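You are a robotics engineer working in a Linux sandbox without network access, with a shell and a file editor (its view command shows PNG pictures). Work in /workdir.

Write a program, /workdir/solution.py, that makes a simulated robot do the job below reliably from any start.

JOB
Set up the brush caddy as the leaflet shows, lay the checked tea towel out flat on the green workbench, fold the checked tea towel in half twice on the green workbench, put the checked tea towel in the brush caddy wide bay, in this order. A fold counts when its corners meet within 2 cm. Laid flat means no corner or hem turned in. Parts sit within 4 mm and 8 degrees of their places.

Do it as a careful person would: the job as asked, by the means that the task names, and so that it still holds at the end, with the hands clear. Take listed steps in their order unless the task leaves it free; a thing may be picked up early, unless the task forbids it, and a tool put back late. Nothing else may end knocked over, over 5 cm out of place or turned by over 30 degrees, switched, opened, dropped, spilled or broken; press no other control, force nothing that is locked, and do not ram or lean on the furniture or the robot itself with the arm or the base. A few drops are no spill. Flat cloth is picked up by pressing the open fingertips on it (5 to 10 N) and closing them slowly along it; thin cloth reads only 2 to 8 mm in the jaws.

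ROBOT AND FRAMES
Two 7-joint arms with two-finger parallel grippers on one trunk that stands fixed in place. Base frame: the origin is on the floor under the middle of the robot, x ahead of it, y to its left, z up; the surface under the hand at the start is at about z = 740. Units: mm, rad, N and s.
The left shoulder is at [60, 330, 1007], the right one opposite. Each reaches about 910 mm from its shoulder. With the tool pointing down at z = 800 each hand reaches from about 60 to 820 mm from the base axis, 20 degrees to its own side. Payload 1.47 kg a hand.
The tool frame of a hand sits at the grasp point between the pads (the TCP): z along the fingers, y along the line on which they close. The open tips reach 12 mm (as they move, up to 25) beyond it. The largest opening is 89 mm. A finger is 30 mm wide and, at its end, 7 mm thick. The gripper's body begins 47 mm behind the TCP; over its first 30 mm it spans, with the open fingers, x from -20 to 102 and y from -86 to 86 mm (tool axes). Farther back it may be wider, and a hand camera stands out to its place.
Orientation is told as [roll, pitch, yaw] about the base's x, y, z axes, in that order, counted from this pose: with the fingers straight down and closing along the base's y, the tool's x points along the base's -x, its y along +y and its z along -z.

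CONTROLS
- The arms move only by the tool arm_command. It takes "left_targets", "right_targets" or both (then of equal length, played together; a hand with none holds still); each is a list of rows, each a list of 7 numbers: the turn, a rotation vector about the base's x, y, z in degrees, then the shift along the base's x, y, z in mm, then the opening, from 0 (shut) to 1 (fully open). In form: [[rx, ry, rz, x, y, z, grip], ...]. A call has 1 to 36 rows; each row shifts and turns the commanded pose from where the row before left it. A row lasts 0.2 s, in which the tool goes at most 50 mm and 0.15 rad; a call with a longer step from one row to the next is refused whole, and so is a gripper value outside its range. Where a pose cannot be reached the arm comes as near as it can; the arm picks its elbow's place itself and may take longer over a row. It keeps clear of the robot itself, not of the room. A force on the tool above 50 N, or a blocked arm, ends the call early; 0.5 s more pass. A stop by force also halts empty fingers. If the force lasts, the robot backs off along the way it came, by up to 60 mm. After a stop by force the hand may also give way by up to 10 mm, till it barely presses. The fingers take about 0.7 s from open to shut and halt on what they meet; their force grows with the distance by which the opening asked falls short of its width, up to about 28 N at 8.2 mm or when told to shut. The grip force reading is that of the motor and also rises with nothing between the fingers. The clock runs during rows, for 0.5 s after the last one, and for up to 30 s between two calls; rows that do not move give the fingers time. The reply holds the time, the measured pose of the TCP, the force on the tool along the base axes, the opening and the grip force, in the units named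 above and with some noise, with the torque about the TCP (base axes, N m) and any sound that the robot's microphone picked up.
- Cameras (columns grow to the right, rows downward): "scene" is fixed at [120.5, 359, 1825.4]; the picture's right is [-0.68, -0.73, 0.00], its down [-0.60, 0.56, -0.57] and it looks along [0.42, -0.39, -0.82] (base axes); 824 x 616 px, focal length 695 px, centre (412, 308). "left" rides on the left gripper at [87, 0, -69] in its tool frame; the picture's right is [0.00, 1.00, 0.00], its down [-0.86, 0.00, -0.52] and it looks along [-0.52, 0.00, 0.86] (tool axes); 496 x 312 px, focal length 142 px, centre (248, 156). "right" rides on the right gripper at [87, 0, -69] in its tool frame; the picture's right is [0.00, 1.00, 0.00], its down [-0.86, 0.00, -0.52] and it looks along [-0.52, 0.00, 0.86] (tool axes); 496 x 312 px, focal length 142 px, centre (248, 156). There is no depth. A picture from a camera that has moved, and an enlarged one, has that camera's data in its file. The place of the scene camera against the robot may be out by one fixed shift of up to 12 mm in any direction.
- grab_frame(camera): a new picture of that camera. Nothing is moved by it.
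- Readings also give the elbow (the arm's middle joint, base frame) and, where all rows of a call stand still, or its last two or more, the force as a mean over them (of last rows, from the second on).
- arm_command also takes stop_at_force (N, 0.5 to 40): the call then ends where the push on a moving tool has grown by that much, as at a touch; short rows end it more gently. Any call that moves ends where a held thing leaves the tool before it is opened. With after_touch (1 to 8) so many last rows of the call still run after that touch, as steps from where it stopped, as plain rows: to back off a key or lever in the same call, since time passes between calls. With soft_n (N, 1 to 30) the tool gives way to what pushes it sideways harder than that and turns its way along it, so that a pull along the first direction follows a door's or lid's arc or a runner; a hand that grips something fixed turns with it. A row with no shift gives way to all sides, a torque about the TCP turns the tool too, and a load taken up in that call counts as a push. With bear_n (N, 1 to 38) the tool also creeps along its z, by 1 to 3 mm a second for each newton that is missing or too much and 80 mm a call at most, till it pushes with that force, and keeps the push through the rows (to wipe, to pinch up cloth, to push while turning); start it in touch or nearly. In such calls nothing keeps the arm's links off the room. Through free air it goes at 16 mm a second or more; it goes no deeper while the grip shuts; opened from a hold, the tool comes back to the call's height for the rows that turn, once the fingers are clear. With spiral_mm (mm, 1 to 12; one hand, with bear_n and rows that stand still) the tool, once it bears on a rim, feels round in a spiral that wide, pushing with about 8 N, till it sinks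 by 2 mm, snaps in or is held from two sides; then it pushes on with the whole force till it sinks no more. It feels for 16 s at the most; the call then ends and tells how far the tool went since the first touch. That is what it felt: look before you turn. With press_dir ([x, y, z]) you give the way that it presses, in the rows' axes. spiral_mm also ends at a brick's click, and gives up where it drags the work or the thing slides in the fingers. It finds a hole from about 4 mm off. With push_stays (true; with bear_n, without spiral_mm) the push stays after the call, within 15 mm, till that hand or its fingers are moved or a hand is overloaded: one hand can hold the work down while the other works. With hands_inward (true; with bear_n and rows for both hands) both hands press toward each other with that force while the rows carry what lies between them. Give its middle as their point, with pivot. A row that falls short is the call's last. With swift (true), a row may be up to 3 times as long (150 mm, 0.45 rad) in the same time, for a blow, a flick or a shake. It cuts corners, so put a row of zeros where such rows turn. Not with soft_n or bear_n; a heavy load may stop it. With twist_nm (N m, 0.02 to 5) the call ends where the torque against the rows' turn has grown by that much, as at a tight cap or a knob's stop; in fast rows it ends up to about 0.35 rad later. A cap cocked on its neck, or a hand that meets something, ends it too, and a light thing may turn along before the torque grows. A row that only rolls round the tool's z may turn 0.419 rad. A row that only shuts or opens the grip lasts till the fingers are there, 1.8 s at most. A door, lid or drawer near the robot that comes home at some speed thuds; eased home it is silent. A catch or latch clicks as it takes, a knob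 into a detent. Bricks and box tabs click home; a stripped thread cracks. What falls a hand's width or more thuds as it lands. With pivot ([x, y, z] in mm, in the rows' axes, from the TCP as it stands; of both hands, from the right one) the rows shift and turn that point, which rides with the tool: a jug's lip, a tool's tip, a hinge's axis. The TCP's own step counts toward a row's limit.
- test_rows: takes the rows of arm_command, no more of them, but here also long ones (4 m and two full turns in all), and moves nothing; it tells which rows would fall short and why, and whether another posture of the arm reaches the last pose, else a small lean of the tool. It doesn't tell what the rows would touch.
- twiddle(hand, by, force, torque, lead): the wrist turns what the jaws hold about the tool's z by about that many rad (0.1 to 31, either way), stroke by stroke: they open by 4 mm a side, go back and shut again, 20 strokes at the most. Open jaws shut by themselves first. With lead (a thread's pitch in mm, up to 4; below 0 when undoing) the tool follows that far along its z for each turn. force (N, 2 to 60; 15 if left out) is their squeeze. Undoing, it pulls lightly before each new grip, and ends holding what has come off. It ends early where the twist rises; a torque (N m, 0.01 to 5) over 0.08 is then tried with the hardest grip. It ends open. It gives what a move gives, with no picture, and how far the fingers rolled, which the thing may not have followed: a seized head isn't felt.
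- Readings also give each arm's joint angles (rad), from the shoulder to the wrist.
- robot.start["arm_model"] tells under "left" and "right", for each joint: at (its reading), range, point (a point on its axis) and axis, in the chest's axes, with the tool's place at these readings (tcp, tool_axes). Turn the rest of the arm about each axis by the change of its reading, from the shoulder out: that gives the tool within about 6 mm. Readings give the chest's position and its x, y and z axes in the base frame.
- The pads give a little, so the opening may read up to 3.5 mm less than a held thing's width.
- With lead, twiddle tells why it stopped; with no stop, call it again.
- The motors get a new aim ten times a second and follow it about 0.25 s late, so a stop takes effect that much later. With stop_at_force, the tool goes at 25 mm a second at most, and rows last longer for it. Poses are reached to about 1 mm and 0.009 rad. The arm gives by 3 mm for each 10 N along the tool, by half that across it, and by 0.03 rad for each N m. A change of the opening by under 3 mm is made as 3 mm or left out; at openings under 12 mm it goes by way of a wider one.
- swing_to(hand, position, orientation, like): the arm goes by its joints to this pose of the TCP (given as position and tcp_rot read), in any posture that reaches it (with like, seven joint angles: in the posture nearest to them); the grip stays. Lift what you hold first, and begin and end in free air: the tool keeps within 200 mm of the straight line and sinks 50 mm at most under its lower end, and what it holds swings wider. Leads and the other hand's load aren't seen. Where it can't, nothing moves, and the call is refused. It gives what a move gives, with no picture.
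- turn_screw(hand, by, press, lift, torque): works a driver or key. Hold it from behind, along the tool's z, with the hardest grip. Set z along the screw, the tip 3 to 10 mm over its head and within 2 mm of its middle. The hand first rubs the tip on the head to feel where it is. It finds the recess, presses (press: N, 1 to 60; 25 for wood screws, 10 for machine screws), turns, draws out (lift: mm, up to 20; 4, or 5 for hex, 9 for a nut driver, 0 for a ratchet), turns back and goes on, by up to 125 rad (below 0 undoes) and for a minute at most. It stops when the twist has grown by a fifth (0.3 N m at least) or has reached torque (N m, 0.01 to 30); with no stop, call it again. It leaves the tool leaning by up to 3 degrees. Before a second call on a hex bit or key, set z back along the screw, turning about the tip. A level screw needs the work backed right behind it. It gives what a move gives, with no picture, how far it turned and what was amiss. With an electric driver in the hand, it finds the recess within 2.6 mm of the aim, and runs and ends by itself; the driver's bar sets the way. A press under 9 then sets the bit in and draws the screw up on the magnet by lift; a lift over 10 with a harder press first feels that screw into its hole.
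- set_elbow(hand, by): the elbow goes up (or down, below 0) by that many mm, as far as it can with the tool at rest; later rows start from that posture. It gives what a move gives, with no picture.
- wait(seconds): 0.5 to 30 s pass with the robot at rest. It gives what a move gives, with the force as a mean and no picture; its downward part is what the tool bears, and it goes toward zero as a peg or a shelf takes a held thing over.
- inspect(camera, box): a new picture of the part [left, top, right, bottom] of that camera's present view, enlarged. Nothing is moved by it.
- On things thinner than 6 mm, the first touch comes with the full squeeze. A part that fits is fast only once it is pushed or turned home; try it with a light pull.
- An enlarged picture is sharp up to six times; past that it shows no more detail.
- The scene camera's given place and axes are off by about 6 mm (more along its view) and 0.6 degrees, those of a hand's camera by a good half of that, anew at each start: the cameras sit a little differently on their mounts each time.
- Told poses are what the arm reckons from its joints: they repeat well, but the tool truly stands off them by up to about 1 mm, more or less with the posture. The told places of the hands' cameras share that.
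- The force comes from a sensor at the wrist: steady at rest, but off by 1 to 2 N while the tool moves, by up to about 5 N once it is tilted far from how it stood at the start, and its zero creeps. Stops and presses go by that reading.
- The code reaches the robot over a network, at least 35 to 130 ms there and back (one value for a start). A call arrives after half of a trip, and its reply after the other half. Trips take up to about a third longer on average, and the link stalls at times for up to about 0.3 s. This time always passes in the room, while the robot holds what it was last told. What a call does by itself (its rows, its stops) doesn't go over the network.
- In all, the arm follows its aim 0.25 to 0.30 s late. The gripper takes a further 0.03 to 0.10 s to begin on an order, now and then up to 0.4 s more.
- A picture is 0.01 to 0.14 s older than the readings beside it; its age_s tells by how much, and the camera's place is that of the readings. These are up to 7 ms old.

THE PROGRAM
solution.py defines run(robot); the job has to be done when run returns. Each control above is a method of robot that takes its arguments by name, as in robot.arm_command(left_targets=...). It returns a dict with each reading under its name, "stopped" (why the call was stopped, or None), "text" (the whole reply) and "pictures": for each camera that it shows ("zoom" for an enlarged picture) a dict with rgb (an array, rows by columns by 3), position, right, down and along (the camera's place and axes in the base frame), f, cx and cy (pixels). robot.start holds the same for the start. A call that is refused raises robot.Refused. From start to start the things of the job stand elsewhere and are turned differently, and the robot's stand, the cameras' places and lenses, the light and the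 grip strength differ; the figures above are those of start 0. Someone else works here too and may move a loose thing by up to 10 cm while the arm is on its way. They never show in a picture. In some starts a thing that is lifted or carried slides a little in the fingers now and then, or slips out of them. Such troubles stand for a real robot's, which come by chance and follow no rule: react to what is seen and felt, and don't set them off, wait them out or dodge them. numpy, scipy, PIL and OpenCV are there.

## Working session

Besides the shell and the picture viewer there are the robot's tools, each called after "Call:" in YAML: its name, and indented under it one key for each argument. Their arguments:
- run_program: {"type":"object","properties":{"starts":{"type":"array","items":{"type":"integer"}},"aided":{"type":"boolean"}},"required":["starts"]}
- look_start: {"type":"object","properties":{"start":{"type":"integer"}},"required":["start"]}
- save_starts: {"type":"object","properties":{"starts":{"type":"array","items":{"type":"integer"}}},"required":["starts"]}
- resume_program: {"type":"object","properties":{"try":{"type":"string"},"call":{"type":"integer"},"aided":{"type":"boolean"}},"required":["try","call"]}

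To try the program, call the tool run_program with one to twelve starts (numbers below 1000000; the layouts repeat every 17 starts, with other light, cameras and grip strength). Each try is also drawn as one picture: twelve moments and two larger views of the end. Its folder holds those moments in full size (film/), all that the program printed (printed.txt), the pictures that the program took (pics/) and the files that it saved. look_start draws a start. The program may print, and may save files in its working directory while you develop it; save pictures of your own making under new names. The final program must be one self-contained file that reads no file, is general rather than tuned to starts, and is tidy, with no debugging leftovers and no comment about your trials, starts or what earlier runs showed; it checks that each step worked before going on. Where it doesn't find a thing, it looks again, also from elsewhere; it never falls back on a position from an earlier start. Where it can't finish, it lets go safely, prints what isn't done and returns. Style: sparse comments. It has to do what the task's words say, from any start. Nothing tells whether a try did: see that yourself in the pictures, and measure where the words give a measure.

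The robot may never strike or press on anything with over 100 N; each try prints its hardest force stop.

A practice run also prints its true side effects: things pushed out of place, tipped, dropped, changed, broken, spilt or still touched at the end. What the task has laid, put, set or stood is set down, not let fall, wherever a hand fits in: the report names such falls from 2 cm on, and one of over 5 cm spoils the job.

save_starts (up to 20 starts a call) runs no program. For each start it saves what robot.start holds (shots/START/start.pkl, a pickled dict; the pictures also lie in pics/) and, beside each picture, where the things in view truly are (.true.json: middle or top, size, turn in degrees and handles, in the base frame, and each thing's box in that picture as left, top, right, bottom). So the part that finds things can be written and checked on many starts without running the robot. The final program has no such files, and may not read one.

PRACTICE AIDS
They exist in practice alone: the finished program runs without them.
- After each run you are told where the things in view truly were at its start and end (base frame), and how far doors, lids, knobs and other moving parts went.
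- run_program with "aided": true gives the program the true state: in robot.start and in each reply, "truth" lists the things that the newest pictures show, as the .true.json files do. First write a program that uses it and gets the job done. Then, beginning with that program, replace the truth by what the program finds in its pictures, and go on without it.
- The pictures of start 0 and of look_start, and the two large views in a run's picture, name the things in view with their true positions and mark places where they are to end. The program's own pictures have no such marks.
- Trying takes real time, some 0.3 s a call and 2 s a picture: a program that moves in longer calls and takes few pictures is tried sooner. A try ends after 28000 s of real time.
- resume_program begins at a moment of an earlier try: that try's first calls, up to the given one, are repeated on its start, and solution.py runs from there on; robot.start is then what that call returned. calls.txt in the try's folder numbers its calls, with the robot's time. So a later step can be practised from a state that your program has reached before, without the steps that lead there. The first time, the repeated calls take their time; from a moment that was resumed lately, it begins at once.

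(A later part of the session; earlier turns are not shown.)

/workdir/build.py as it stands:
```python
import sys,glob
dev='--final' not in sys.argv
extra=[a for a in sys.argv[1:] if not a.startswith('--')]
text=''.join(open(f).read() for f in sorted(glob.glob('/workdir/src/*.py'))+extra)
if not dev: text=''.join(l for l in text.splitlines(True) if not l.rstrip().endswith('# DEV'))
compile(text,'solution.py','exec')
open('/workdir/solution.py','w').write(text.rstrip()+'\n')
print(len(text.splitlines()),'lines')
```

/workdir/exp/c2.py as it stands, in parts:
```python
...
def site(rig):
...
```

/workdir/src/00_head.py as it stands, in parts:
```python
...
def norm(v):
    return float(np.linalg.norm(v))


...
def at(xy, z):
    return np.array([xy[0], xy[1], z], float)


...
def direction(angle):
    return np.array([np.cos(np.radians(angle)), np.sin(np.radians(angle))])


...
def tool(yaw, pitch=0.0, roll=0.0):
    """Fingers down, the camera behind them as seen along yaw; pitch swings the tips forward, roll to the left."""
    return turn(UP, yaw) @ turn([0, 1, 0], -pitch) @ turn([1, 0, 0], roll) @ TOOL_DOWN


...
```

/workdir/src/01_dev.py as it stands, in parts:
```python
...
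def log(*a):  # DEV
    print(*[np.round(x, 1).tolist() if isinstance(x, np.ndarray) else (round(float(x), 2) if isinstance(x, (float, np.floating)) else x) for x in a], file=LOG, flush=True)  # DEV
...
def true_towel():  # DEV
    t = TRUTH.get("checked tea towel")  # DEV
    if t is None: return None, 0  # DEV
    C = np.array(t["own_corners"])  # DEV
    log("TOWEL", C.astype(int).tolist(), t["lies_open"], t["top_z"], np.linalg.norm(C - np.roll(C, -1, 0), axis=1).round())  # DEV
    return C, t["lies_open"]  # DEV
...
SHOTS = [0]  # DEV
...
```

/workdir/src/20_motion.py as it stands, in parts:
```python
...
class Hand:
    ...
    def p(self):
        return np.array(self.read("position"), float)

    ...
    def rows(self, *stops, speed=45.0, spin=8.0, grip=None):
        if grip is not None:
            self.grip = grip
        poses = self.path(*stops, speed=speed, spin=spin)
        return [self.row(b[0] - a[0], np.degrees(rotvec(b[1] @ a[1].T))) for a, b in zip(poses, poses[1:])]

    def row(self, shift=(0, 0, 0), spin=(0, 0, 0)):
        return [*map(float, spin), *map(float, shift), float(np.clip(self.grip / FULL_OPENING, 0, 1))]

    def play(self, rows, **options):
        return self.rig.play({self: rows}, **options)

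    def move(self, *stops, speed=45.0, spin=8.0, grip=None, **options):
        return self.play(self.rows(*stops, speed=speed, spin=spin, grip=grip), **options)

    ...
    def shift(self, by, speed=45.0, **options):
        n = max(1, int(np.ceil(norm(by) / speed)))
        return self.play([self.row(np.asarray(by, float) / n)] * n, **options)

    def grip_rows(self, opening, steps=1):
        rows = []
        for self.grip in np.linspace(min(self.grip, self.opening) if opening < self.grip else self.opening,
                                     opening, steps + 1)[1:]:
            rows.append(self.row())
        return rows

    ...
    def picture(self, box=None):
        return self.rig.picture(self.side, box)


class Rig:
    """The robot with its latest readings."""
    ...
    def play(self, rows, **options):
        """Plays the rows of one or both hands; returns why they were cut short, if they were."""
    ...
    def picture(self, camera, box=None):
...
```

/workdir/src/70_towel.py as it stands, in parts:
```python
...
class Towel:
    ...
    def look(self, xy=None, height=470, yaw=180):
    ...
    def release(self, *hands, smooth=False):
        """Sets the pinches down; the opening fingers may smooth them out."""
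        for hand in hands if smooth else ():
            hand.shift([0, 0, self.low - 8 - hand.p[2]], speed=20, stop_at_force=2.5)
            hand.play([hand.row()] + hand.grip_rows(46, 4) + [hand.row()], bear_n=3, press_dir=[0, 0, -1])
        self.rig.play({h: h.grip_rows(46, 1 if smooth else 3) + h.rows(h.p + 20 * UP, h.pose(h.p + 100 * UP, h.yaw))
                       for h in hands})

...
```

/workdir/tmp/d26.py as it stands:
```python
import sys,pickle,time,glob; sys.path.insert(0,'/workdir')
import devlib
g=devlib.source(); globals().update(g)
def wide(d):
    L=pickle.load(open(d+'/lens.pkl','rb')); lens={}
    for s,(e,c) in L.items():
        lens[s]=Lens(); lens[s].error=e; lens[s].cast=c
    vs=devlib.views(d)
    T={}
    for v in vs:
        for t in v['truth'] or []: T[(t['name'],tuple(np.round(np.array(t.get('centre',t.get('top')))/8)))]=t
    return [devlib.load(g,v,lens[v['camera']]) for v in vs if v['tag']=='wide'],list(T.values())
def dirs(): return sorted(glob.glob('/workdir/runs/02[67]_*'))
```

```bash
cd /workdir; cat exp/c2.py exp/t10.py exp/t11.py exp/a1.py; cat tops.py; sed -n 100,125p runs/023_start9/calls.txt | cut -c1-220; ls runs/023_start9
```

```text
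def which(robot):
    import os
    return int(os.getcwd().split('start')[-1])
def site(rig):
    import json,glob
    T={}
    for f in glob.glob('/workdir/shots/%d/pics/*.true.json'%(which(0)%17)):
        for t in json.load(open(f))['things']: T[t['name']]=t
    t=T['green workbench']['top']; c=T['brush caddy']
    L=json.load(open('/workdir/exp/leaf.json')).get(str(which(0)%17)); back=t[0]-395+420
    if L:
        a=np.radians(L[2]); back=L[0]-97-abs(210*np.cos(a))*(1 if L[2]>-90 else -1)*0+(-210*np.cos(a) if L[2]>-90 else 210*np.cos(a)*0.3)
    log('BACK',back)
    return Towel(rig,t[0]-395,t[1]-595,c['centre'][1]-160,back,740)
def run(robot):
    rig=Rig(robot); T=site(rig)
    T.park_left()
    for n in range(2):
      try:
        cl=T.look()
        good=[c for c in cl.corners if c.score>-0.4] or cl.corners[:1]
        T.lay_kite(min(good,key=lambda c:c.tip[1]))
        T.lay_triangle(T.look())
        T.take_side_corner()
        T.lay_away(T.hang())
        T.take_near_corners(T.look())
        T.lay_toward(T.hang())
        T.fold_across(T.look())
        T.fold_along(T.look())
        T.look()
        return
      except Failed as e:
        log("Error",e); T.let_go()
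        if rig.reply['clock']>110: return
def run(robot):
    rig=Rig(robot); T=site(rig)
    cl=T.look(rig.left.p[:2]+[20,-270],330,yaw=200)
    T.lay_open(cl)
    cl=T.look()
TRIES=4
def run(robot):
    rig=Rig(robot); S=Scene(rig); A=Assembly(S)
    try: print("LEFT", A.run())
    except Exception as e:
        import traceback
        print("FAILED",repr(e)); log("FAILED",repr(e)); log(traceback.format_exc())
    rig.picture('scene')
import sys,glob,cv2,numpy as np
"""tops.py run [first last] : one row of top views per start"""
rows=[]; H=int(sys.argv[2]) if len(sys.argv)>2 else 170; N=int(sys.argv[3]) if len(sys.argv)>3 else 7
for d in sorted(glob.glob('/workdir/runs/'+sys.argv[1]+'*')):
    ims=[]
    for f in sorted(glob.glob(d+'/top*.png')):
        im=cv2.imread(f); s=min(H/im.shape[0],H*1.35/im.shape[1]); im=cv2.resize(im,None,fx=s,fy=s,interpolation=cv2.INTER_AREA)
        c=np.zeros((H,int(H*1.35)+2,3),np.uint8); c[:im.shape[0],:im.shape[1]]=im; ims.append(c)
    if not ims: continue
    cv2.putText(ims[0],d.split('start')[-1],(2,16),0,.6,(255,255,255),2)
    for i in range(0,len(ims),N):
        r=ims[i:i+N]; rows.append(np.hstack(r+[ims[0]*0]*(N-len(r))))
cv2.imwrite('/workdir/tmp/m.png',np.vstack(rows))
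100 210.2 s arm_command
101 212.6 s arm_command
102 214.0 s arm_command
103 215.3 s arm_command
104 218.7 s arm_command
105 221.1 s arm_command
106 222.2 s arm_command
107 224.9 s arm_command
108 225.9 s arm_command
109 225.9 s grab_frame
110 229.6 s arm_command
111 232.0 s arm_command
112 235.3 s arm_command
113 236.1 s arm_command
114 239.3 s arm_command
115 239.3 s inspect
116 239.4 s inspect
117 239.4 s inspect
118 239.5 s inspect
119 241.7 s arm_command
120 242.9 s arm_command
121 244.3 s arm_command
122 247.9 s arm_command
123 251.1 s arm_command
124 252.7 s wait
125 252.7 s grab_frame
calls.txt
film
film.png
log.txt
pics
printed.txt
solution.py
top01.png
top02.png
top03.png
top04.png
top05.png
top06.png
top07.png
views.pkl
```

```bash
cd /workdir; cat src/45_scene.py src/55_assembly.py
```

```text
# ---------------------------------------------------------------- the scene

class Scene:
    """Where the things are, as last seen."""
    LOW, HIGH = (170, -680), (900, 380)

    def __init__(self, rig):
        self.rig = rig
        self.caddy = self.board = self.leaflet = self.heap = None
        self.front = self.left_edge = None
        self.loose, self.doubted = [], []
        self.calibrated = set()
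        self.surveys = 0

    def park(self, hand):
        p = hand.chain.shoulder + [300, np.sign(hand.chain.shoulder[1]) * 110, 90]
        if norm(hand.p - p) > 20:
            hand.move(hand.leaning(at(hand.p, max(hand.p[2], CRUISE)), hand.R, hand.p))
            hand.travel(p, tool(hand.bearing(p) + 180))

    def use(self, hand):
        self.park(self.rig.left if hand is self.rig.right else self.rig.right)
        return hand

    def wide_views(self):
        """Pictures of the bench from several places, a little different each time."""
        left, right = self.rig.left, self.rig.right
        jog = at(35 * direction(137 * self.surveys), 0) * (self.surveys > 0)
        self.surveys += 1
        views = {left: [], right: []}
        TRUTH["tag"] = "wide"  # DEV
        for hand, eye, R in ((left, (520, 130, 470), tool(180, -15)), (right, (470, -330, 470), tool(180, -13)),
                             (right, (520, -330, 470), tool(180, -42)), (right, (290, -70, 400), tool(-20, 10))):
            self.use(hand).travel(*hand.leaning(*eye_at(eye + BENCH * UP + jog, R), eye + BENCH * UP))
            views[hand] += panorama(hand) if R[2, 2] < -0.9 else [hand.picture([100, 0, 396, 186])]
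        TRUTH["tag"] = ""  # DEV
        for hand in views:
            hand.lens.cast = bench_cast(views[hand])
        return views

    def find(self, kind, space, least):
        fits = [(score, *thing.fitted(space.views)) for score, thing in kind.candidates(space, 3) if score > least]
        if not fits:
            return None
        score, thing, share = max(fits, key=lambda fit: fit[0] * (fit[2] + 0.1))
        log("FIND", kind.__name__, score, share, thing.xy, thing.yaw)  # DEV
        return thing

    def survey(self):
        """Finds everything but the small parts; returns what it saw."""
        views = self.wide_views()
        every = sum(views.values(), [])
        self.caddy = self.find(Caddy, Space(every, self.LOW, self.HIGH), 0.2)
        if self.caddy is None:
            raise Failed("the caddy is not to be seen")
        for hand in (self.rig.right, self.rig.left):
            if hand not in self.calibrated:
                self.caddy = calibrate(self.use(hand), self.caddy, views[hand])
                self.calibrated.add(hand)
        space = self.on_bench(Space(every, self.LOW, self.HIGH))
        self.caddy = self.caddy.fitted(every, 2.0, 1.0, 0.3)[0] if self.surveys > 1 else self.caddy
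        self.board = self.find(Board, space.within(~self.caddy.covers(space.xy, 30)), 0.12) or self.board
        behind = (self.board or self.caddy).xy[0] + 50
        self.leaflet = self.find(Leaflet, Space(every, (behind, -800), (1000, 330)), 0.3) or self.leaflet
        plan = Plan(views[self.rig.right][:4], (220, -750), (730, 50), BENCH + 10)
        self.heap = Cloth(plan, ~np.any([thing.covers(plan.xy, 12) for thing in self.furniture()], 0))
        return space

    def on_bench(self, space):
        """Finds the bench's front and left edges; returns the space over it."""
        labels, _ = ndimage.label(ndimage.binary_opening(space.level(BENCH)[COLOURS.index("bench")] > 0.5, iterations=4))
        x, y = space.xy[labels == 1 + np.bincount(labels[labels > 0] - 1, minlength=1).argmax()].T
        self.front, self.left_edge = np.percentile(x, 0.3) + 1, np.percentile(y, 99.7) - 3
        log("BENCH", self.front, self.left_edge)  # DEV
        return space.within((space.xy[..., 0] > self.front) & (space.xy[..., 1] < self.left_edge))

    def furniture(self):
        return [thing for thing in (self.caddy, self.board, self.leaflet) if thing]

    def floor(self, point):
        for thing in (self.caddy, self.board):
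            if thing and thing.covers(point):
                return BENCH + thing.SOLID[0][4]
        return BENCH

    def settled(self, rod):
        """The rod set level on what is under it, if it is nearly so."""
        axis = UP if rod.upright else at(rod.axis, 0)
        level = rod.placed(rod.centre + (self.floor(rod.centre) - rod.floor) * UP, axis)
        return level if norm(level.centre - rod.centre) < 8 and norm(level.axis - rod.axis) < 0.15 else rod

    def is_doubted(self, part):
        return any(norm(centre - part.centre) < 8 for centre in self.doubted)

    def find_parts(self, space, kind, count, taken):
        """The likeliest parts of a kind that are not where other things are."""
        if kind is HANDLE:
            handle = self.find(Handle, space, 0.1)
            if handle:
                handle.rise = self.floor(handle.centre) - BENCH
            return [handle.fitted(space.views, 2.0)[0]] if handle else []
        hidden = (35 if kind.length > 100 else 0, 0)
        fits = [rod.fitted(space.views, hidden=hidden if rod.upright else (0, 0)) for rod in kind.candidates(space, count + 2)]
        found = []
        for rod, sure in sorted(fits, key=lambda fit: self.is_doubted(fit[0]) - fit[1]):
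            printed = self.leaflet and self.leaflet.covers(rod.centre, -5)
            others = np.array([b for other in found + taken for b in other.blocks()]).reshape(-1, 9)
            if sure > 0.15 and not printed and clearance(np.linspace(rod.foot, rod.head, 9), others) > 0:
                found.append(self.settled(rod))
                log("PART", kind.name, sure, rod.centre, rod.axis * 100, true_miss(found[-1]))  # DEV
        return found[:count]

    def blocks(self, things):
        """The obstacles that the furniture, the towel and the given things make."""
        blocks = [b for thing in self.furniture() + things for b in thing.blocks()]
        if self.heap.found:
            inside = ndimage.distance_transform_edt(self.heap.mask)[::12, ::12]
            for xy, depth in zip(self.heap.plan.xy[::12, ::12][inside > 4], inside[inside > 4]):
                if all(clearance(at(xy, BENCH)[None], np.array(rod.blocks())) > 8 for rod in self.loose if not rod.upright):
                    blocks.append(block(xy, (0, 0), BENCH + min(depth, 35), radius=4))
        return np.array(blocks)


# ---------------------------------------------------------------- setting up the caddy

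TRIES = 10
# The leaflet's steps: a part, the place of its foot in the caddy and how deep it goes in.
STEPS = ([(tube, (Caddy.PEGS, v, Caddy.FLOOR), 14) for tube, v in zip(TUBES, Caddy.ROW)]
         + [(brush, (Caddy.PEGS, v, Caddy.PEG_TOP), 61) for brush, v in zip(BRUSHES, Caddy.ROW)]
         + [(STICK, (Caddy.HOLES, v, Caddy.FLOOR), 20) for v in Caddy.ROW]
         + [(HANDLE, (Caddy.SLOT, 0, Caddy.FLOOR), 33)])


def shift_between(old, new):
    """The level motion (p, R) that takes a thing to where it is seen now."""
    swing = new.yaw - old.yaw if isinstance(old, Flat) else 0 if old.upright else heading(new.axis) - heading(old.axis)
    R = turn(UP, swing)
    a, b = (thing.point([0, 0, 0]) if isinstance(thing, Flat) else thing.head if thing.upright else thing.centre
            for thing in (old, new))
    return at(b - R @ a, 0), R


def shifted(pose, motion):
    return motion[0] + motion[1] @ pose[0], motion[1] @ pose[1]


class Assembly:
    def __init__(self, scene):
        self.scene, self.hands = scene, list(scene.rig.hands.values())
        self.done = []
        self.load = None

    def seat(self, step):
        return step[0].standing(self.scene.caddy, step[1])

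    def parts(self, but=None):
        return [self.seat(step) for step in self.done if step is not but] + [part for part in self.scene.loose if part is not but]

    def blocks(self, but=None):
        return self.scene.blocks(self.parts(but))

    def clear_view(self, view, thing, but):
        """The view less the other parts that stand in front of a thing."""
        distance = norm((thing.centre - view.eye)[:2])
        return view.without([part.hull() for part in self.parts(but) if 8 < norm((part.centre - thing.centre)[:2])
                             and norm((part.centre - view.eye)[:2]) < distance + 10])

    def take_stock(self):
        scene = self.scene
        space = scene.survey()
        kinds = [step[0] for step in STEPS if step not in self.done]
        scene.loose = []
        for kind in dict.fromkeys(kinds):
            scene.loose += scene.find_parts(space, kind, kinds.count(kind), self.parts())
        return len(scene.loose) == len(kinds)

    def carry(self, hand, goal, blocks, load=np.zeros((0, 3))):
        """Up, across and down to a pose, as low as the things on the way allow."""
        points, best = np.vstack([gripper(hand.opening if len(load) else hand.grip), load]), None
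        foot = load[np.argmin(load @ hand.R[2])] if len(load) else np.zeros(3)
        for z in np.arange(BENCH + 110, BENCH + 330, 20):
            tops = [(p, R) if p[2] >= z else hand.leaning(at(p, z), R, at(p, z) + R @ foot) for p, R in ((hand.p, hand.R), goal)]
            across = hand.path(*tops, speed=15, spin=5)[len(hand.path(tops[0], speed=15, spin=5)) - 1:]
            gap = clearance(posed(points, across), blocks[blocks[:, 7] > z - 190]).min()
            if best is None or gap > best[0] + 1:
                best = gap, tops
            if gap > 14:
                break
        log("CARRY", z, best[0])  # DEV
        if norm(best[1][0][0] - hand.p) > 2:
            hand.move(best[1][0])
        hand.travel(*best[1][1])
        hand.move(goal, speed=30)

    def holds(self, hand, part):
        return part.width - 4.5 < hand.opening < part.width + 3

    def pick(self, move):
        """Grips a part where a close look shows it."""
        hand, part = self.scene.use(move.hand), move.part
        hand.grip = part.width + SPARE
        self.carry(hand, (move.pick[0] + HOVER * UP, move.pick[1]), self.blocks())
        TRUTH["tag"] = "pick"  # DEV
        view = self.clear_view(close_view(hand, part.hull()), part, part)
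        if isinstance(part, Handle):
            seen, sure = part.fitted([view], 3.0, 1.0, 0.3)
        else:
            seen, sure = part.fitted([view], 7.0, 1.0, 0.3, (35 * (part.upright and part.length > 100), 0))
        log("PICK", part.name, sure, seen.centre - part.centre, seen.axis * 100, true_miss(seen))  # DEV
        note(kind="pick", part=part, seen=seen)  # DEV
        if sure < 0.2:
            if not self.scene.is_doubted(part):
                self.scene.doubted.append(part.centre)
                raise Failed(f"the {part.name} is no longer there")
            seen = part
        p, R = shifted(move.pick, shift_between(part, seen))
        hand.move((p + 32 * UP, R))
        if hand.move(p, stop_at_force=4):
            hand.move(p + HOVER * UP)
            raise Failed(f"something is in the way of the {part.name}")
        hand.set_grip(max(part.width - 9, 0))
        if not self.holds(hand, part):
            self.let_go(hand, part)
            raise Failed(f"the fingers missed the {part.name}")
        self.load = move, (p, R)
        hand.move(p + HOVER * UP, speed=20)

    def let_go(self, hand, part):
        hand.set_grip(part.width + SPARE, 2)
        self.load = None
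        hand.move(hand.p + HOVER * UP, speed=25)

    def put_back(self):
        move, (p, R) = self.load
        if self.holds(move.hand, move.part):
            self.carry(move.hand, (p + HOVER * UP, R), self.blocks(move.part), move.load())
            move.hand.move(p - 3 * UP, stop_at_force=3)
        self.let_go(move.hand, move.part)

    def pass_rim(self, hand, p):
        """Eases the handle past the rim; where an end lands on it, tries again a little toward the other end."""
        along, rim = at(direction(self.scene.caddy.yaw + 90), 0), p[2] + Caddy.RIM - Caddy.FLOOR
        step = 0.0
        for attempt in range(1, 9):
            if not hand.move(at(hand.p, rim - 9), speed=1.5, stop_at_force=2.5):
                return
            on_jaws = hand.p[2] > rim + 7.5
            hand.shift(-0.8 * UP)
            pressed = hand.moment
            hand.shift(4 * UP)
            lever = np.cross(UP, pressed - hand.moment) @ along
            log("RIM", hand.p - p, pressed - hand.moment, lever)  # DEV
            if on_jaws:
                hand.shift(np.cross(UP, along) * 1.5 * attempt * (-1) ** attempt)
            else:
                step = -np.sign(lever) * (0.8 if lever * step > 0 else 1.4)
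                hand.shift(step * along)

    def foot_error(self, hand, rod, view):
        """How far the foot of a held rod, whose height is known, has swung aside in the fingers."""
        points, tangents, signs = rod.contours(view, (0, 0), rod)
        pads, closing = hand.p + 14 * hand.R[:, 2], hand.R[:, 1]

        def moved(points, x):
            return pads + (points - pads) @ turn(closing, x[0]).T + x[1] * closing + x[2] * np.cross(closing, UP) + x[3] * UP

        fits = [refine([view], lambda x, _: (moved(points, x), tangents, signs), [tilt, 0, 0, 0], [4, 2, 1.5, 0.7], (4, 3, 1.8, 1.2))
                for tilt in (0, -4, 4)]
        x, share = max(fits, key=lambda fit: fit[1] - 0.004 * abs(fit[0][0]))
        log("FOOT", x, share, moved(rod.foot, x) - rod.foot)  # DEV
        return at(moved(rod.foot, x) - rod.foot, 0) * (share > 0.5)

    def put(self, move, depth):
        hand, scene, held = move.hand, self.scene, move.part
        planned, slid = scene.caddy, 0.0
        self.carry(hand, (move.place[0] + (max(depth, 14) + SPARE + 4) * UP, move.place[1]), self.blocks(held), move.load())
        for attempt in range(5):
            if not self.holds(hand, held):
                raise Failed(f"the {held.name} slipped out")
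            TRUTH["tag"] = "put"  # DEV
            now = move.carried().moved(-slid * UP, np.eye(3))
            view = close_view(hand, move.goal.hull() * [1, 1, 0] + (BENCH + 25) * UP, 65)
            caddy, share = scene.caddy.fitted([view.without([part.hull() for part in self.parts(held) + [now]])], 3.0, 0.6, 0.3)
            log("PUT", held.name, share, caddy.xy - scene.caddy.xy, caddy.yaw - scene.caddy.yaw, true_miss(now))  # DEV
            note(kind="put", caddy=caddy, before=scene.caddy, nominal=now)  # DEV
            if share < 0.3:
                raise Failed("the caddy is no longer there")
            scene.caddy = caddy
            p, R = shifted(move.place, shift_between(planned, caddy))
            if attempt and isinstance(held, Rod):
                p -= self.foot_error(hand, now, view) + (0, 0, 2, -2, 0)[attempt] * np.cross(R[:, 1], UP)
            hand.move((at(p, min(hand.p[2], p[2] + depth + 10)), R))
            if isinstance(held, Handle):
                self.pass_rim(hand, p + slid * UP)
            if depth:
                hand.move(at(hand.p, p[2] + depth - 5), speed=2.5, stop_at_force=7) or hand.move(at(hand.p, p[2] - 6), stop_at_force=7)
            else:
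                hand.move(p - 6 * UP, stop_at_force=3)
            log("SHORT", hand.p - p)  # DEV
            if depth and hand.p[2] - p[2] > 5:
                stuck = hand.p[2] - p[2] > depth - (13 if isinstance(held, Handle) else 2)
                if not stuck or attempt == 4:
                    hand.play([hand.row()] * 4, bear_n=10, press_dir=[0, 0, -1], **({"spiral_mm": 4} if stuck else {}))
                    log("PRESS", hand.p - p)  # DEV
            short = hand.p[2] - p[2]
            if short < (max(depth - 4, 10) if isinstance(held, Rod) else 12):
                self.let_go(hand, held)
                return move.goal.moved(*shift_between(planned, caddy))
            slid = float(np.clip(short - depth, 0, 12))
            hand.move(at(hand.p, p[2] + depth + slid + 6))
        raise Failed(f"the {held.name} does not go in")

    def moves(self, part, step):
        """A way to its seat: straight there, or else by way of the bay, where it can be gripped anew."""
        caddy, blocks, seat, depth = self.scene.caddy, self.blocks(part), self.seat(step), step[2]
        direct = plan_move(self.hands, part, seat, depth, blocks)
        if direct or isinstance(part, Handle):
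            return direct and (direct.cost, direct, depth)
        middle = caddy.point([Caddy.BAY, 0, Caddy.FLOOR])
        rests = [part.placed(middle + part.length / 2 * UP)]
        for yaw in (180, 270, 90, 225, 135) if not part.upright else ():
            axis = at(direction(caddy.yaw + yaw), 0)
            rests.append(part.placed(middle + part.radius * UP - (70 - part.length / 2) * axis, axis))
        for rest in rests:
            first = plan_move(self.hands, part, rest, 0, blocks)
            second = first and plan_move(self.hands, rest, seat, depth, blocks)
            if second:
                return 10 + first.cost + second.cost, first, 0
        return None

    def seated(self, views, step):
        seat = self.seat(step)
        views = [self.clear_view(view, seat, step) for view in views]
        if isinstance(seat, Handle):
            seen, sure = seat.fitted(views, 2.0, 1.0, 4.0)
        else:
            seen, sure = seat.fitted(views, 3.0, 4.0, 4.0, (step[2] * (not seat.bore), 0))
        log("CHECK", seat.name, sure, seen.centre - seat.centre, seen.axis * 100, true_miss(seat))  # DEV
        note(kind="check", seat=seat, seen=seen)  # DEV
        return sure > 0.2 and norm(seen.centre - seat.centre) < 7 and abs(seen.centre[2] - seat.centre[2]) < 4

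    def look_over(self, steps):
        """Keeps as done those of the steps whose parts are seen in their seats."""
        scene, views = self.scene, []
        hand, target = scene.use(scene.rig.right), scene.caddy.point([85, 0, 70])
        TRUTH["tag"] = "over"  # DEV
        for ahead in (-60, 90):
            look_down(hand, target + at(direction(scene.caddy.yaw) * ahead, 0), 300, hand.bearing(target) + 180)
            views.append(close_view(hand, scene.caddy.point(grid([30, 155], [-100, 100], [8, 120])), 10))
        self.done = steps
        scene.caddy = scene.caddy.fitted([view.without([part.hull() for part in self.parts()]) for view in views], 4.0, 1.5, 0.5)[0]
        self.done = [step for step in steps if self.seated(views, step)]

    def do(self, step):
        scene = self.scene
        for _ in range(3):
            ways = [way for way in (self.moves(part, step) for part in scene.loose if part.name == step[0].name) if way]
            if not ways:
                raise Failed(f"no {step[0].name} is in sight and in reach")
            _, move, depth = min(ways, key=lambda way: way[0])
            log("MOVE", step[0].name, move.hand.side, move.cost, depth)  # DEV
            self.pick(move)
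            rest = self.put(move, depth)
            scene.loose.remove(move.part)
            if depth:
                self.done.append(step)
                TRUTH["tag"] = "check"  # DEV
                if not self.seated([close_view(move.hand, self.seat(step).hull())], step):
                    self.look_over(self.done)
                if step not in self.done:
                    raise Failed(f"the {step[0].name} does not sit right")
                return
            scene.loose.append(rest)
        raise Failed(f"the {step[0].name} cannot be brought to its place")

    def run(self):
        """Returns the names of the parts that are not in place."""
        tried = []
        for attempt in range(TRIES):
            try:
                if self.load:
                    self.put_back()
                if not self.take_stock():
                    if tried:
                        self.look_over(tried)
                    if not self.take_stock() and attempt < TRIES - 3:
                        raise Failed("not all parts are in sight")
                for step in STEPS:
                    if step not in self.done:
                        tried += [step] * (step not in tried)
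                        self.do(step)
                self.look_over(self.done)
                if len(self.done) == len(STEPS):
                    break
            except Failed as trouble:
                log("TROUBLE", trouble)  # DEV
                print(f"Looking again: {trouble}.")
        return [step[0].name for step in STEPS if step not in self.done]
```

```bash
cd /workdir; python3 tops.py 023_start9 300 4; cat runs/023_start9/log.txt | grep -v '^   \.' | tail -50
```

```text
BACK 623.0
TOWEL [[427, -380, 741], [399, -489, 741], [426, -610, 741], [469, -442, 744]] 0.21 797.0 [113.0, 124.0, 173.0, 75.0]
PINCH right [435.1, -590.8] -118.53 0 2.9 768.0
TOWEL [[469, -710, 750], [414, -533, 741], [374, -291, 743], [359, -575, 741]] 0.39 780.0 [186.0, 245.0, 284.0, 174.0]
KITE [371.4, -293.6] [464.7, -714.8] 431.38 [476.6, -639.7]
PINCH right [476.6, -639.7] 106.9 0 3.6 766.8
PINCH left [380.3, -320.2] 108.37 -3 4.3 765.6
SPAN 373.95
AIR [391.6, -299.6, 1033.1] [392.9, -673.8, 1039.6] 4.1 3.6
TOWEL [[381, -734, 1000], [394, -527, 869], [393, -279, 1011], [394, -521, 866]] 0.12 1033.0 [245.0, 286.0, 282.0, 252.0]
TOWEL [[554, -693, 748], [448, -509, 748], [512, -278, 829], [438, -506, 741]] 0.32 843.0 [212.0, 253.0, 255.0, 220.0]
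PINCH right [460.1, -498.5] -157.05 0 7.9 767.5
SPAN 237.31
AIR [402.7, -300.6, 1074.3] [400.9, -538.5, 1071.8] 2.9 2.4
TOWEL [[381, -551, 781], [413, -275, 829], [397, -288, 1048], [385, -570, 1043]] 0.12 1073.0 [282.0, 220.0, 282.0, 263.0]
ROOM 260.0
TOWEL [[322, -575, 741], [385, -285, 751], [538, -283, 777], [545, -570, 741]] 0.68 784.0 [297.0, 155.0, 289.0, 223.0]
PINCH right [338.4, -561.3] -141.6 0 2.9 766.2
PINCH left [393.0, -307.2] 115.47 -3 0.0 766.2
PINCH left [393.0, -307.2] 115.47 -3 3.6 766.0
SPAN 259.01
AIR [402.9, -297.2, 1068.3] [402.5, -555.1, 1075.5] 3.1 2.9
TOWEL [[394, -573, 1068], [403, -294, 1035], [421, -265, 805], [451, -554, 789]] 0.14 1070.0 [281.0, 233.0, 291.0, 285.0]
ROOM 295.0
TOWEL [[276, -576, 751], [261, -306, 743], [550, -255, 743], [580, -551, 748]] 0.9 757.0 [271.0, 293.0, 298.0, 305.0]
PINCH right [421.7, -550.0] -85.99 0 2.4 766.3
PINCH left [403.9, -296.1] 94.01 0 7.9 766.9
SPAN 271.45
AIR [440.9, -300.0, 933.6] [442.4, -571.4, 938.7] 7.7 2.4
TOWEL [[435, -589, 769], [444, -300, 767], [452, -283, 777], [458, -579, 774]] 0.08 925.0 [289.0, 21.0, 296.0, 26.0]
TOWEL [[432, -586, 741], [433, -295, 746], [423, -278, 748], [435, -574, 752]] 0.5 752.0 [291.0, 20.0, 296.0, 17.0]
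PINCH right [352.5, -432.0] 180.0 0 2.4 766.5
AIR [399.9, 20.0, 1060.4] [351.4, -491.7, 943.1] 45.6 2.4
TOWEL [[380, -568, 741], [363, -421, 742], [422, -466, 780], [387, -519, 775]] 0.17 932.0 [148.0, 83.0, 64.0, 60.0]
TOWEL [[339, -555, 741], [362, -420, 742], [425, -447, 745], [432, -458, 766]] 0.32 773.0 [137.0, 69.0, 25.0, 137.0]
```

View /workdir/tmp/m.png

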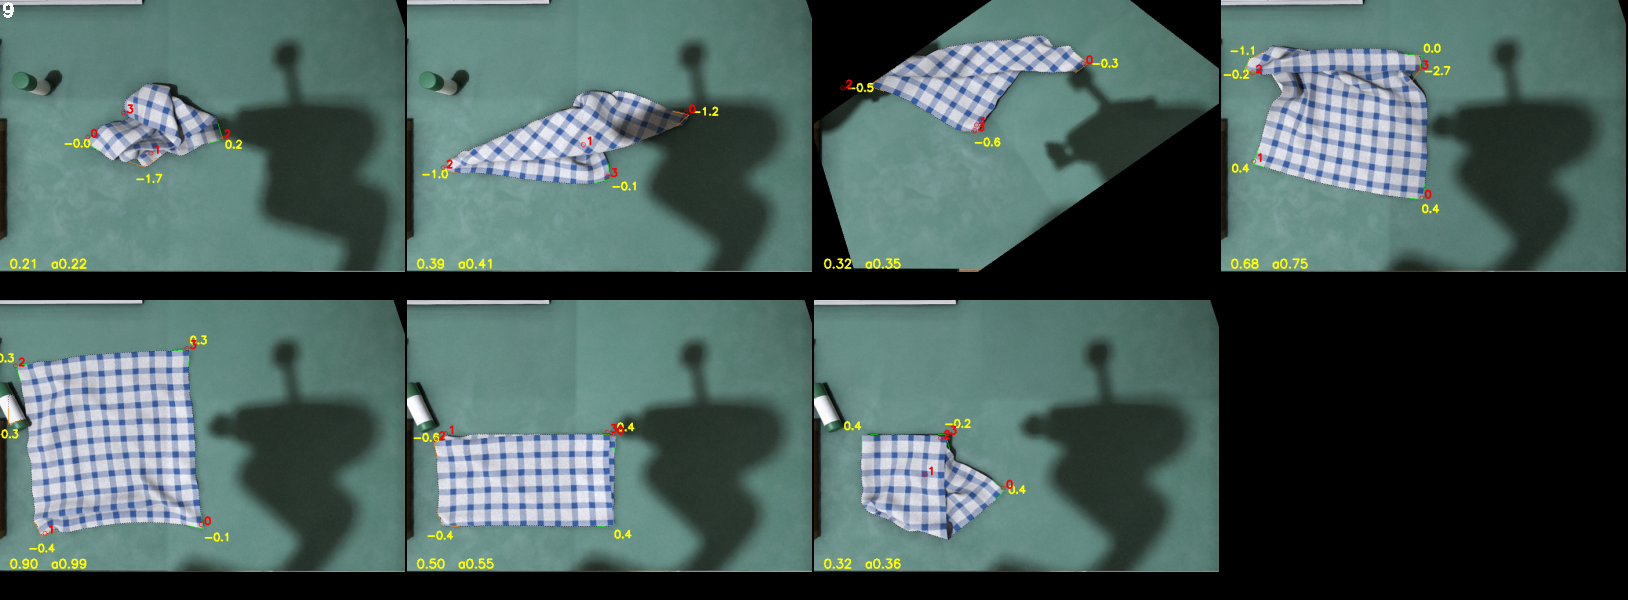

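View /workdir/start0/pics/000_scene.png

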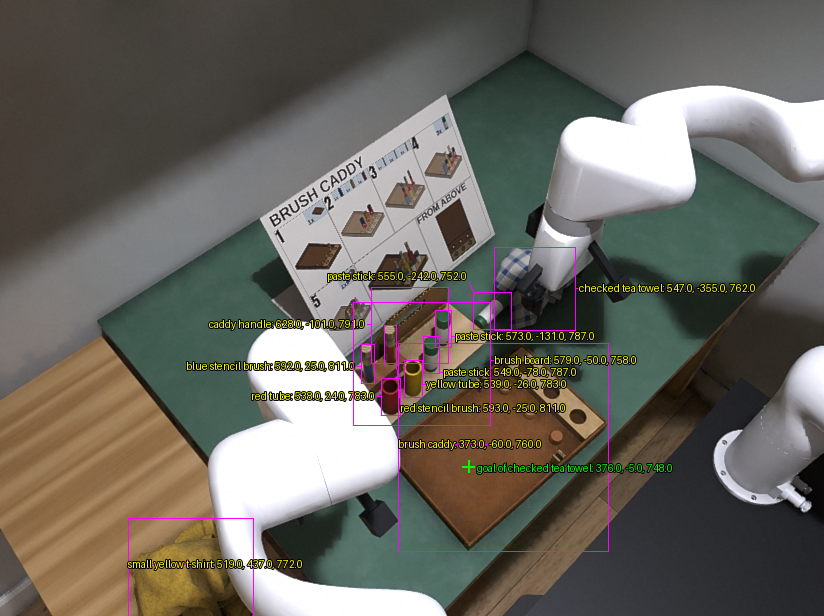

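```bash
cd /workdir; cat > exp/f0.py <<'EOF'
def gather(T, hand, xy, yaw, opening=46, force=7, steps=6, pitch=0):
    R = tool(yaw, pitch)
    hand.move((at(xy, T.low + 100), R), grip=opening)
    hand.move(at(xy, T.low + 9))
    hand.shift([0, 0, -32], stop_at_force=2.5)
    hand.play([hand.row()] * 2 + hand.grip_rows(0, steps) + [hand.row()], bear_n=force, press_dir=[0, 0, -1])
    log("PINCH", hand.side, xy, yaw, opening, force, "->", hand.opening, hand.p[2])
def side(T, name):
    v = T.rig.picture("scene", [430, 190, 700, 392]); cv2.imwrite("top%02d.png" % (SHOTS[0] + 1), np.uint8(v.rgb[..., ::-1])); SHOTS[0] += 1
    true_towel()
def rect(cloth):
    centre, size, angle = cv2.minAreaRect(np.float32(cloth.outline))
    centre, along = np.array(centre), direction(angle + 90 * (size[1] > size[0]))
    along *= np.sign(along[1])
    return centre, along, max(size), min(size)
EOF
cat > exp/f1.py <<'EOF'
def run(robot):
    rig=Rig(robot); T=site(rig); hand=rig.right
    centre, along = np.array([353.,-432.]), np.array([0.,1.])
    gather(T, hand, centre, 180, 75, 10, 12)
    hand.move(at(centre, T.top + 120), at(centre - 60 * along, T.top + 205), speed=25)
    side(T,'')
    hand.move(at(centre + 90 * along, T.top + 50), at(centre + 110 * along, T.top + 32), speed=30)
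    T.release(hand)
    T.look()
EOF
python3 build.py exp/c2.py exp/f0.py exp/f1.py; cat > r.sh <<'EOF'
#!/bin/bash
# r.sh [height] [per row] : log and top views of the newest run
d=$(ls -d /workdir/runs/* | tail -1); n=$(basename $d | cut -d_ -f1)
for x in /workdir/runs/${n}_*; do echo "== $(basename $x)"; grep -v '^   \.' $x/log.txt | cut -c1-170; done
python3 /workdir/tops.py $n ${1:-300} ${2:-4}
EOF
chmod +x r.sh
```

```text
1908 lines
```

Call:
resume_program:
  try: "023_start9"
  call: 114
  aided: true

```text
start 9: the program ran to its end; ended at 259 s after 14 calls; force stops 1, the hardest at 50 N; side effects: none; picture: runs/030_start9/film.png
truly, at the start (base frame, mm): brush caddy middle [355.0, -79.0, 760.0], turned -90.0 degrees; caddy handle middle [583.0, -126.0, 791.0], turned -91.0 degrees; red tube middle [497.0, 2.0, 783.0], turned -91.0 degrees; red stencil brush middle [550.0, -49.0, 811.0], turned -91.0 degrees; paste stick middle [544.0, -93.0, 787.0], turned -36.0 degrees; yellow tube middle [659.0, 51.0, 754.0], turned 97.0 degrees; yellow stencil brush middle [552.0, 51.0, 811.0], turned -91.0 degrees; paste stick middle [516.0, -152.0, 787.0], turned -177.0 degrees; blue tube middle [498.0, 52.0, 783.0], turned -91.0 degrees; blue stencil brush middle [551.0, 1.0, 811.0], turned -91.0 degrees; paste stick middle [513.0, -305.0, 781.0], turned 42.0 degrees; checked tea towel middle [446.0, -494.0, 761.0], its own corners [[427.0, -380.0, 741.0], [399.0, -489.0, 741.0], [426.0, -610.0, 741.0], [469.0, -442.0, 744.0]], 21% lying open; green workbench top [598.0, -348.0, 740.0], turned -90.0 degrees; brush caddy wide bay top [354.0, -24.0, 748.0], turned -90.0 degrees; brush board middle [536.0, -74.0, 758.0], turned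 -91.0 degrees; small yellow t-shirt middle [469.0, 387.0, 772.0], its own corners (two of the hem, then the upper outer ends) [[378.0, 357.0, 746.0], [465.0, 349.0, 742.0], [543.0, 316.0, 743.0], [437.0, 482.0, 741.0]], the middle of its top edge [558.0, 433.0, 747.0], 23% lying open
truly, at the end (base frame, mm): brush caddy middle [355.0, -79.0, 760.0], turned -90.0 degrees; caddy handle middle [583.0, -126.0, 791.0], turned -91.0 degrees; red tube middle [497.0, 2.0, 783.0], turned -91.0 degrees; red stencil brush middle [550.0, -49.0, 811.0], turned -91.0 degrees; paste stick middle [544.0, -93.0, 787.0], turned -36.0 degrees; yellow tube middle [659.0, 51.0, 754.0], turned 97.0 degrees; yellow stencil brush middle [552.0, 51.0, 811.0], turned -91.0 degrees; paste stick middle [516.0, -152.0, 787.0], turned -177.0 degrees; blue tube middle [498.0, 52.0, 783.0], turned -91.0 degrees; blue stencil brush middle [551.0, 1.0, 811.0], turned -91.0 degrees; paste stick middle [479.0, -252.0, 753.0], turned -63.0 degrees; checked tea towel middle [350.0, -365.0, 747.0], its own corners [[414.0, -459.0, 742.0], [423.0, -411.0, 744.0], [430.0, -399.0, 745.0], [418.0, -446.0, 753.0]], 27% lying open; green workbench top [598.0, -348.0, 740.0], turned -90.0 degrees; brush caddy wide bay top [354.0, -24.0, 748.0], turned -90.0 degrees; brush board middle [536.0, -74.0, 758.0], turned -91.0 degrees
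```

```bash
cd /workdir; ./r.sh 400 3; cat runs/030_start9/log.txt | grep '^   \.' | cut -c1-230
```

```text
== 030_start9
BACK 623.0
PINCH right [353.0, -432.0] 180 75 10 -> 11.3 767.3
TOWEL [[412, -487, 769], [415, -471, 796], [420, -455, 797], [397, -521, 789]] 0.09 942.0 [32.0, 17.0, 70.0, 42.0]
TOWEL [[414, -459, 742], [423, -411, 744], [430, -399, 745], [418, -446, 753]] 0.27 772.0 [49.0, 14.0, 49.0, 17.0]
   . 241.3 rt629 r 7 [353.8, -431.0, 866.6] y-180 l0 j3 0.4 F [0.4, 0.1, 0.7] g 74.9 0.1  stops so far: 1, the hardest at 50 N
   . 243.3 rt631 r 3 [353.0, -432.4, 775.5] y-180 l0 j3 0.5 F [0.2, -0.2, 0.2] g 74.9 0.0  stops so far: 1, the hardest at 50 N
   . 244.8 rt634 r 1 [353.3, -432.5, 759.4] y-180 l0 j3 0.5 F [0.1, 0.2, 2.5] g 75.1 0.0 {'stop_at_force': 2.5} stops so far: 1, the hardest at 50 N | stopped in row 1 (right hand): the force on the tool changed by as much as was 
   . 248.6 rt646 r 15 [356.0, -432.1, 767.3] y-179 l0 j3 0.5 F [1.9, 2.7, 10.1] g 11.3 27.7 {'bear_n': 10, 'press_dir': [0, 0, -1]} stops so far: 1, the hardest at 50 N
   . 251.0 rt654 r 9 [349.8, -492.5, 941.8] y-180 l0 j3 0.3 F [0.6, -0.2, 0.3] g 10.1 25.8  stops so far: 1, the hardest at 50 N
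   . 253.6 rt663 r 9 [353.6, -321.6, 771.6] y-180 l0 j3 0.7 F [0.2, -0.7, 2.6] g 10.1 25.9  stops so far: 1, the hardest at 50 N
   . 256.0 rt671 r 6 [353.1, -321.7, 870.5] y-180 l0 j3 0.6 F [-0.5, -0.2, 0.4] g 46.1 0.0  stops so far: 1, the hardest at 50 N
   . 256.8 rt671 r 1 [353.4, -322.3, 900.5] y-180 l0 j3 0.5 F [0.3, -0.2, 0.4] g 46.1 0.1  stops so far: 1, the hardest at 50 N
   . 258.8 rt673 r 7 [373.5, -519.9, 1123.1] y-180 l13 j3 0.1 F [0.2, 0.6, 0.1] g 88.8 0.0  stops so far: 1, the hardest at 50 N
```

View /workdir/tmp/m.png

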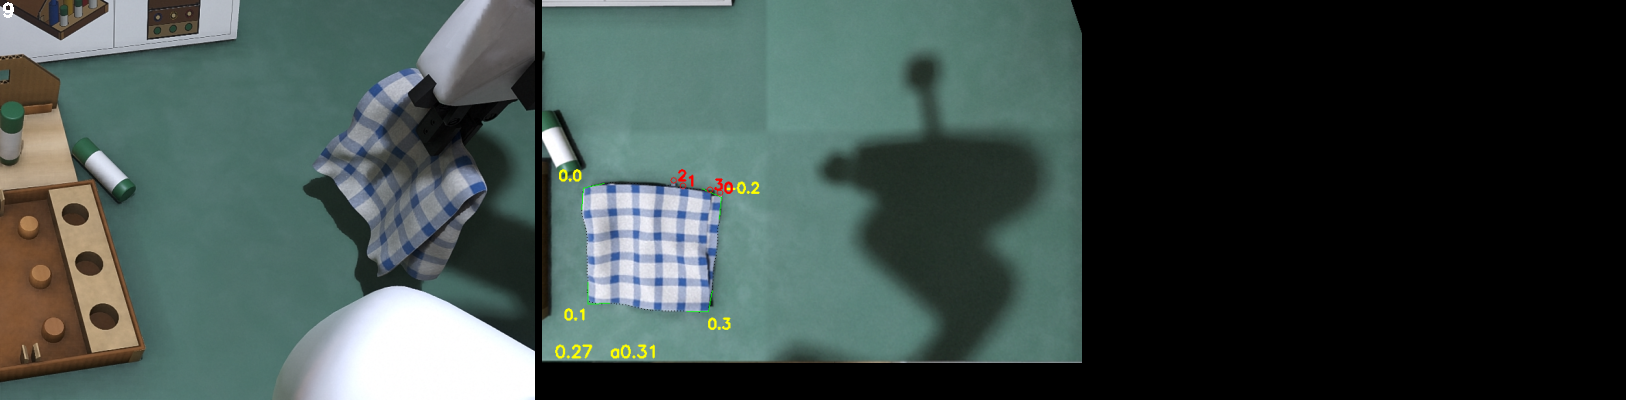

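```bash
cd /workdir; cat > exp/f1.py <<'EOF'
def run(robot):
    rig=Rig(robot); T=site(rig); hand=rig.right
    centre, along = np.array([353.,-432.]), np.array([0.,1.])
    gather(T, hand, centre, 180, 70, 10, 10)
    hand.move(at(centre, T.top + 120), at(centre - 100 * along, T.top + 205),at(centre - 230 * along, T.top + 190), speed=35)
    hand.move(at(centre - 150 * along, T.top + 150), at(centre - 40 * along, T.top + 120), speed=30)
    side(T,'')
    hand.move(at(centre + 50 * along, T.top + 70), at(centre + 90 * along, T.top + 32), speed=30)
    side(T,'')
    T.release(hand)
    T.look()
EOF
python3 build.py exp/c2.py exp/f0.py exp/f1.py
```

```text
1910 lines
```

Call:
resume_program:
  try: "023_start9"
  call: 114
  aided: true

```text
start 9: the program ran to its end; ended at 264 s after 16 calls; force stops 0; side effects: none; picture: runs/031_start9/film.png
truly, at the start (base frame, mm): brush caddy middle [355.0, -79.0, 760.0], turned -90.0 degrees; caddy handle middle [583.0, -126.0, 791.0], turned -91.0 degrees; red tube middle [497.0, 2.0, 783.0], turned -91.0 degrees; red stencil brush middle [550.0, -49.0, 811.0], turned -91.0 degrees; paste stick middle [544.0, -93.0, 787.0], turned -36.0 degrees; yellow tube middle [659.0, 51.0, 754.0], turned 97.0 degrees; yellow stencil brush middle [552.0, 51.0, 811.0], turned -91.0 degrees; paste stick middle [516.0, -152.0, 787.0], turned -177.0 degrees; blue tube middle [498.0, 52.0, 783.0], turned -91.0 degrees; blue stencil brush middle [551.0, 1.0, 811.0], turned -91.0 degrees; paste stick middle [513.0, -305.0, 781.0], turned 42.0 degrees; checked tea towel middle [446.0, -494.0, 761.0], its own corners [[427.0, -380.0, 741.0], [399.0, -489.0, 741.0], [426.0, -610.0, 741.0], [469.0, -442.0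, 744.0]], 21% lying open; green workbench top [598.0, -348.0, 740.0], turned -90.0 degrees; brush caddy wide bay top [354.0, -24.0, 748.0], turned -90.0 degrees; brush board middle [536.0, -74.0, 758.0], turned -91.0 degrees; small yellow t-shirt middle [469.0, 387.0, 772.0], its own corners (two of the hem, then the upper outer ends) [[378.0, 357.0, 746.0], [465.0, 349.0, 742.0], [543.0, 316.0, 743.0], [437.0, 482.0, 741.0]], the middle of its top edge [558.0, 433.0, 747.0], 23% lying open
truly, at the end (base frame, mm): brush caddy middle [355.0, -79.0, 760.0], turned -90.0 degrees; caddy handle middle [583.0, -126.0, 791.0], turned -91.0 degrees; red tube middle [497.0, 2.0, 783.0], turned -91.0 degrees; red stencil brush middle [550.0, -49.0, 811.0], turned -91.0 degrees; paste stick middle [544.0, -93.0, 787.0], turned -36.0 degrees; yellow tube middle [659.0, 51.0, 754.0], turned 97.0 degrees; yellow stencil brush middle [552.0, 51.0, 811.0], turned -91.0 degrees; paste stick middle [516.0, -152.0, 787.0], turned -177.0 degrees; blue tube middle [498.0, 52.0, 783.0], turned -91.0 degrees; blue stencil brush middle [551.0, 1.0, 811.0], turned -91.0 degrees; paste stick middle [479.0, -252.0, 753.0], turned -63.0 degrees; checked tea towel middle [354.0, -385.0, 745.0], its own corners [[410.0, -483.0, 742.0], [430.0, -443.0, 747.0], [433.0, -443.0, 745.0], [418.0, -465.0, 754.0]], 28% lying open; green workbench top [598.0, -348.0, 740.0], turned -90.0 degrees; brush caddy wide bay top [354.0, -24.0, 748.0], turned -90.0 degrees; brush board middle [536.0, -74.0, 758.0], turned -91.0 degrees
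```

```bash
cd /workdir; ./r.sh 300 3
```

```text
== 031_start9
BACK 623.0
PINCH right [353.0, -432.0] 180 70 10 -> 10.8 767.3
TOWEL [[407, -565, 743], [430, -519, 742], [433, -514, 742], [418, -546, 749]] 0.16 863.0 [51.0, 6.0, 36.0, 23.0]
TOWEL [[410, -484, 742], [430, -444, 748], [433, -443, 745], [417, -466, 754]] 0.24 786.0 [45.0, 4.0, 29.0, 23.0]
TOWEL [[410, -483, 742], [430, -443, 747], [433, -443, 745], [418, -465, 754]] 0.28 761.0 [45.0, 4.0, 28.0, 23.0]
```

View /workdir/tmp/m.png

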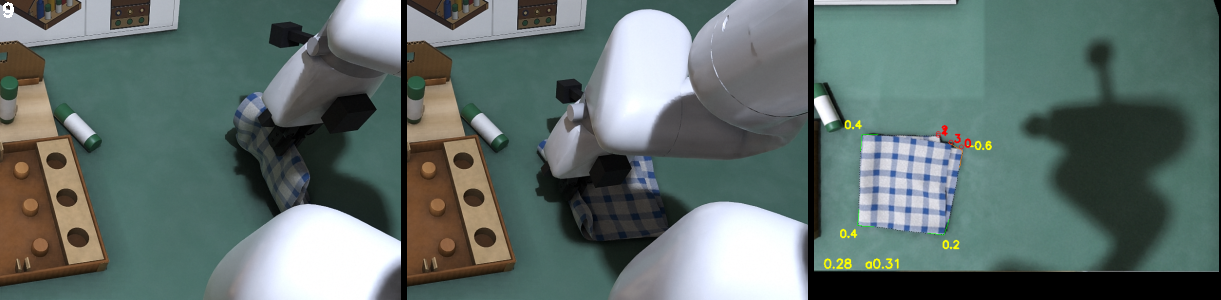

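```bash
cd /workdir; cat >> exp/f0.py <<'EOF'
def arc(a, b, low, yaw, p0, p1, height=0.85, n=8):
    L = norm(b - a) / 2
    return [(at(a + (b - a) * (1 - np.cos(t)) / 2, low + height * L * np.sin(t)), tool(yaw, p0 + (p1 - p0) * t / np.pi)) for t in np.linspace(0, np.pi, n + 1)[1:]]
EOF
cat > exp/f1.py <<'EOF'
def run(robot):
    rig=Rig(robot); T=site(rig); hand=rig.right
    a, b = np.array([353.,-300.]), np.array([353.,-568.])
    gather(T, hand, a, 270, 60, 10, 8)
    tip = lambda p, R: (p - 20 * R[:, 2], R)
    stops=[tip(*s) for s in arc(a, b, T.top + 12, 270, 0, -55, 0.8)]
    hand.move(*stops[:4], speed=30)
    side(T,'')
    hand.move(*stops[4:], speed=30)
    side(T,'')
    hand.play(hand.grip_rows(40,3) + hand.rows(hand.p - 50 * hand.R[:,2], hand.p + [0,-60,120]))
    T.look()
EOF
python3 build.py exp/c2.py exp/f0.py exp/f1.py
```

```text
1914 lines
```

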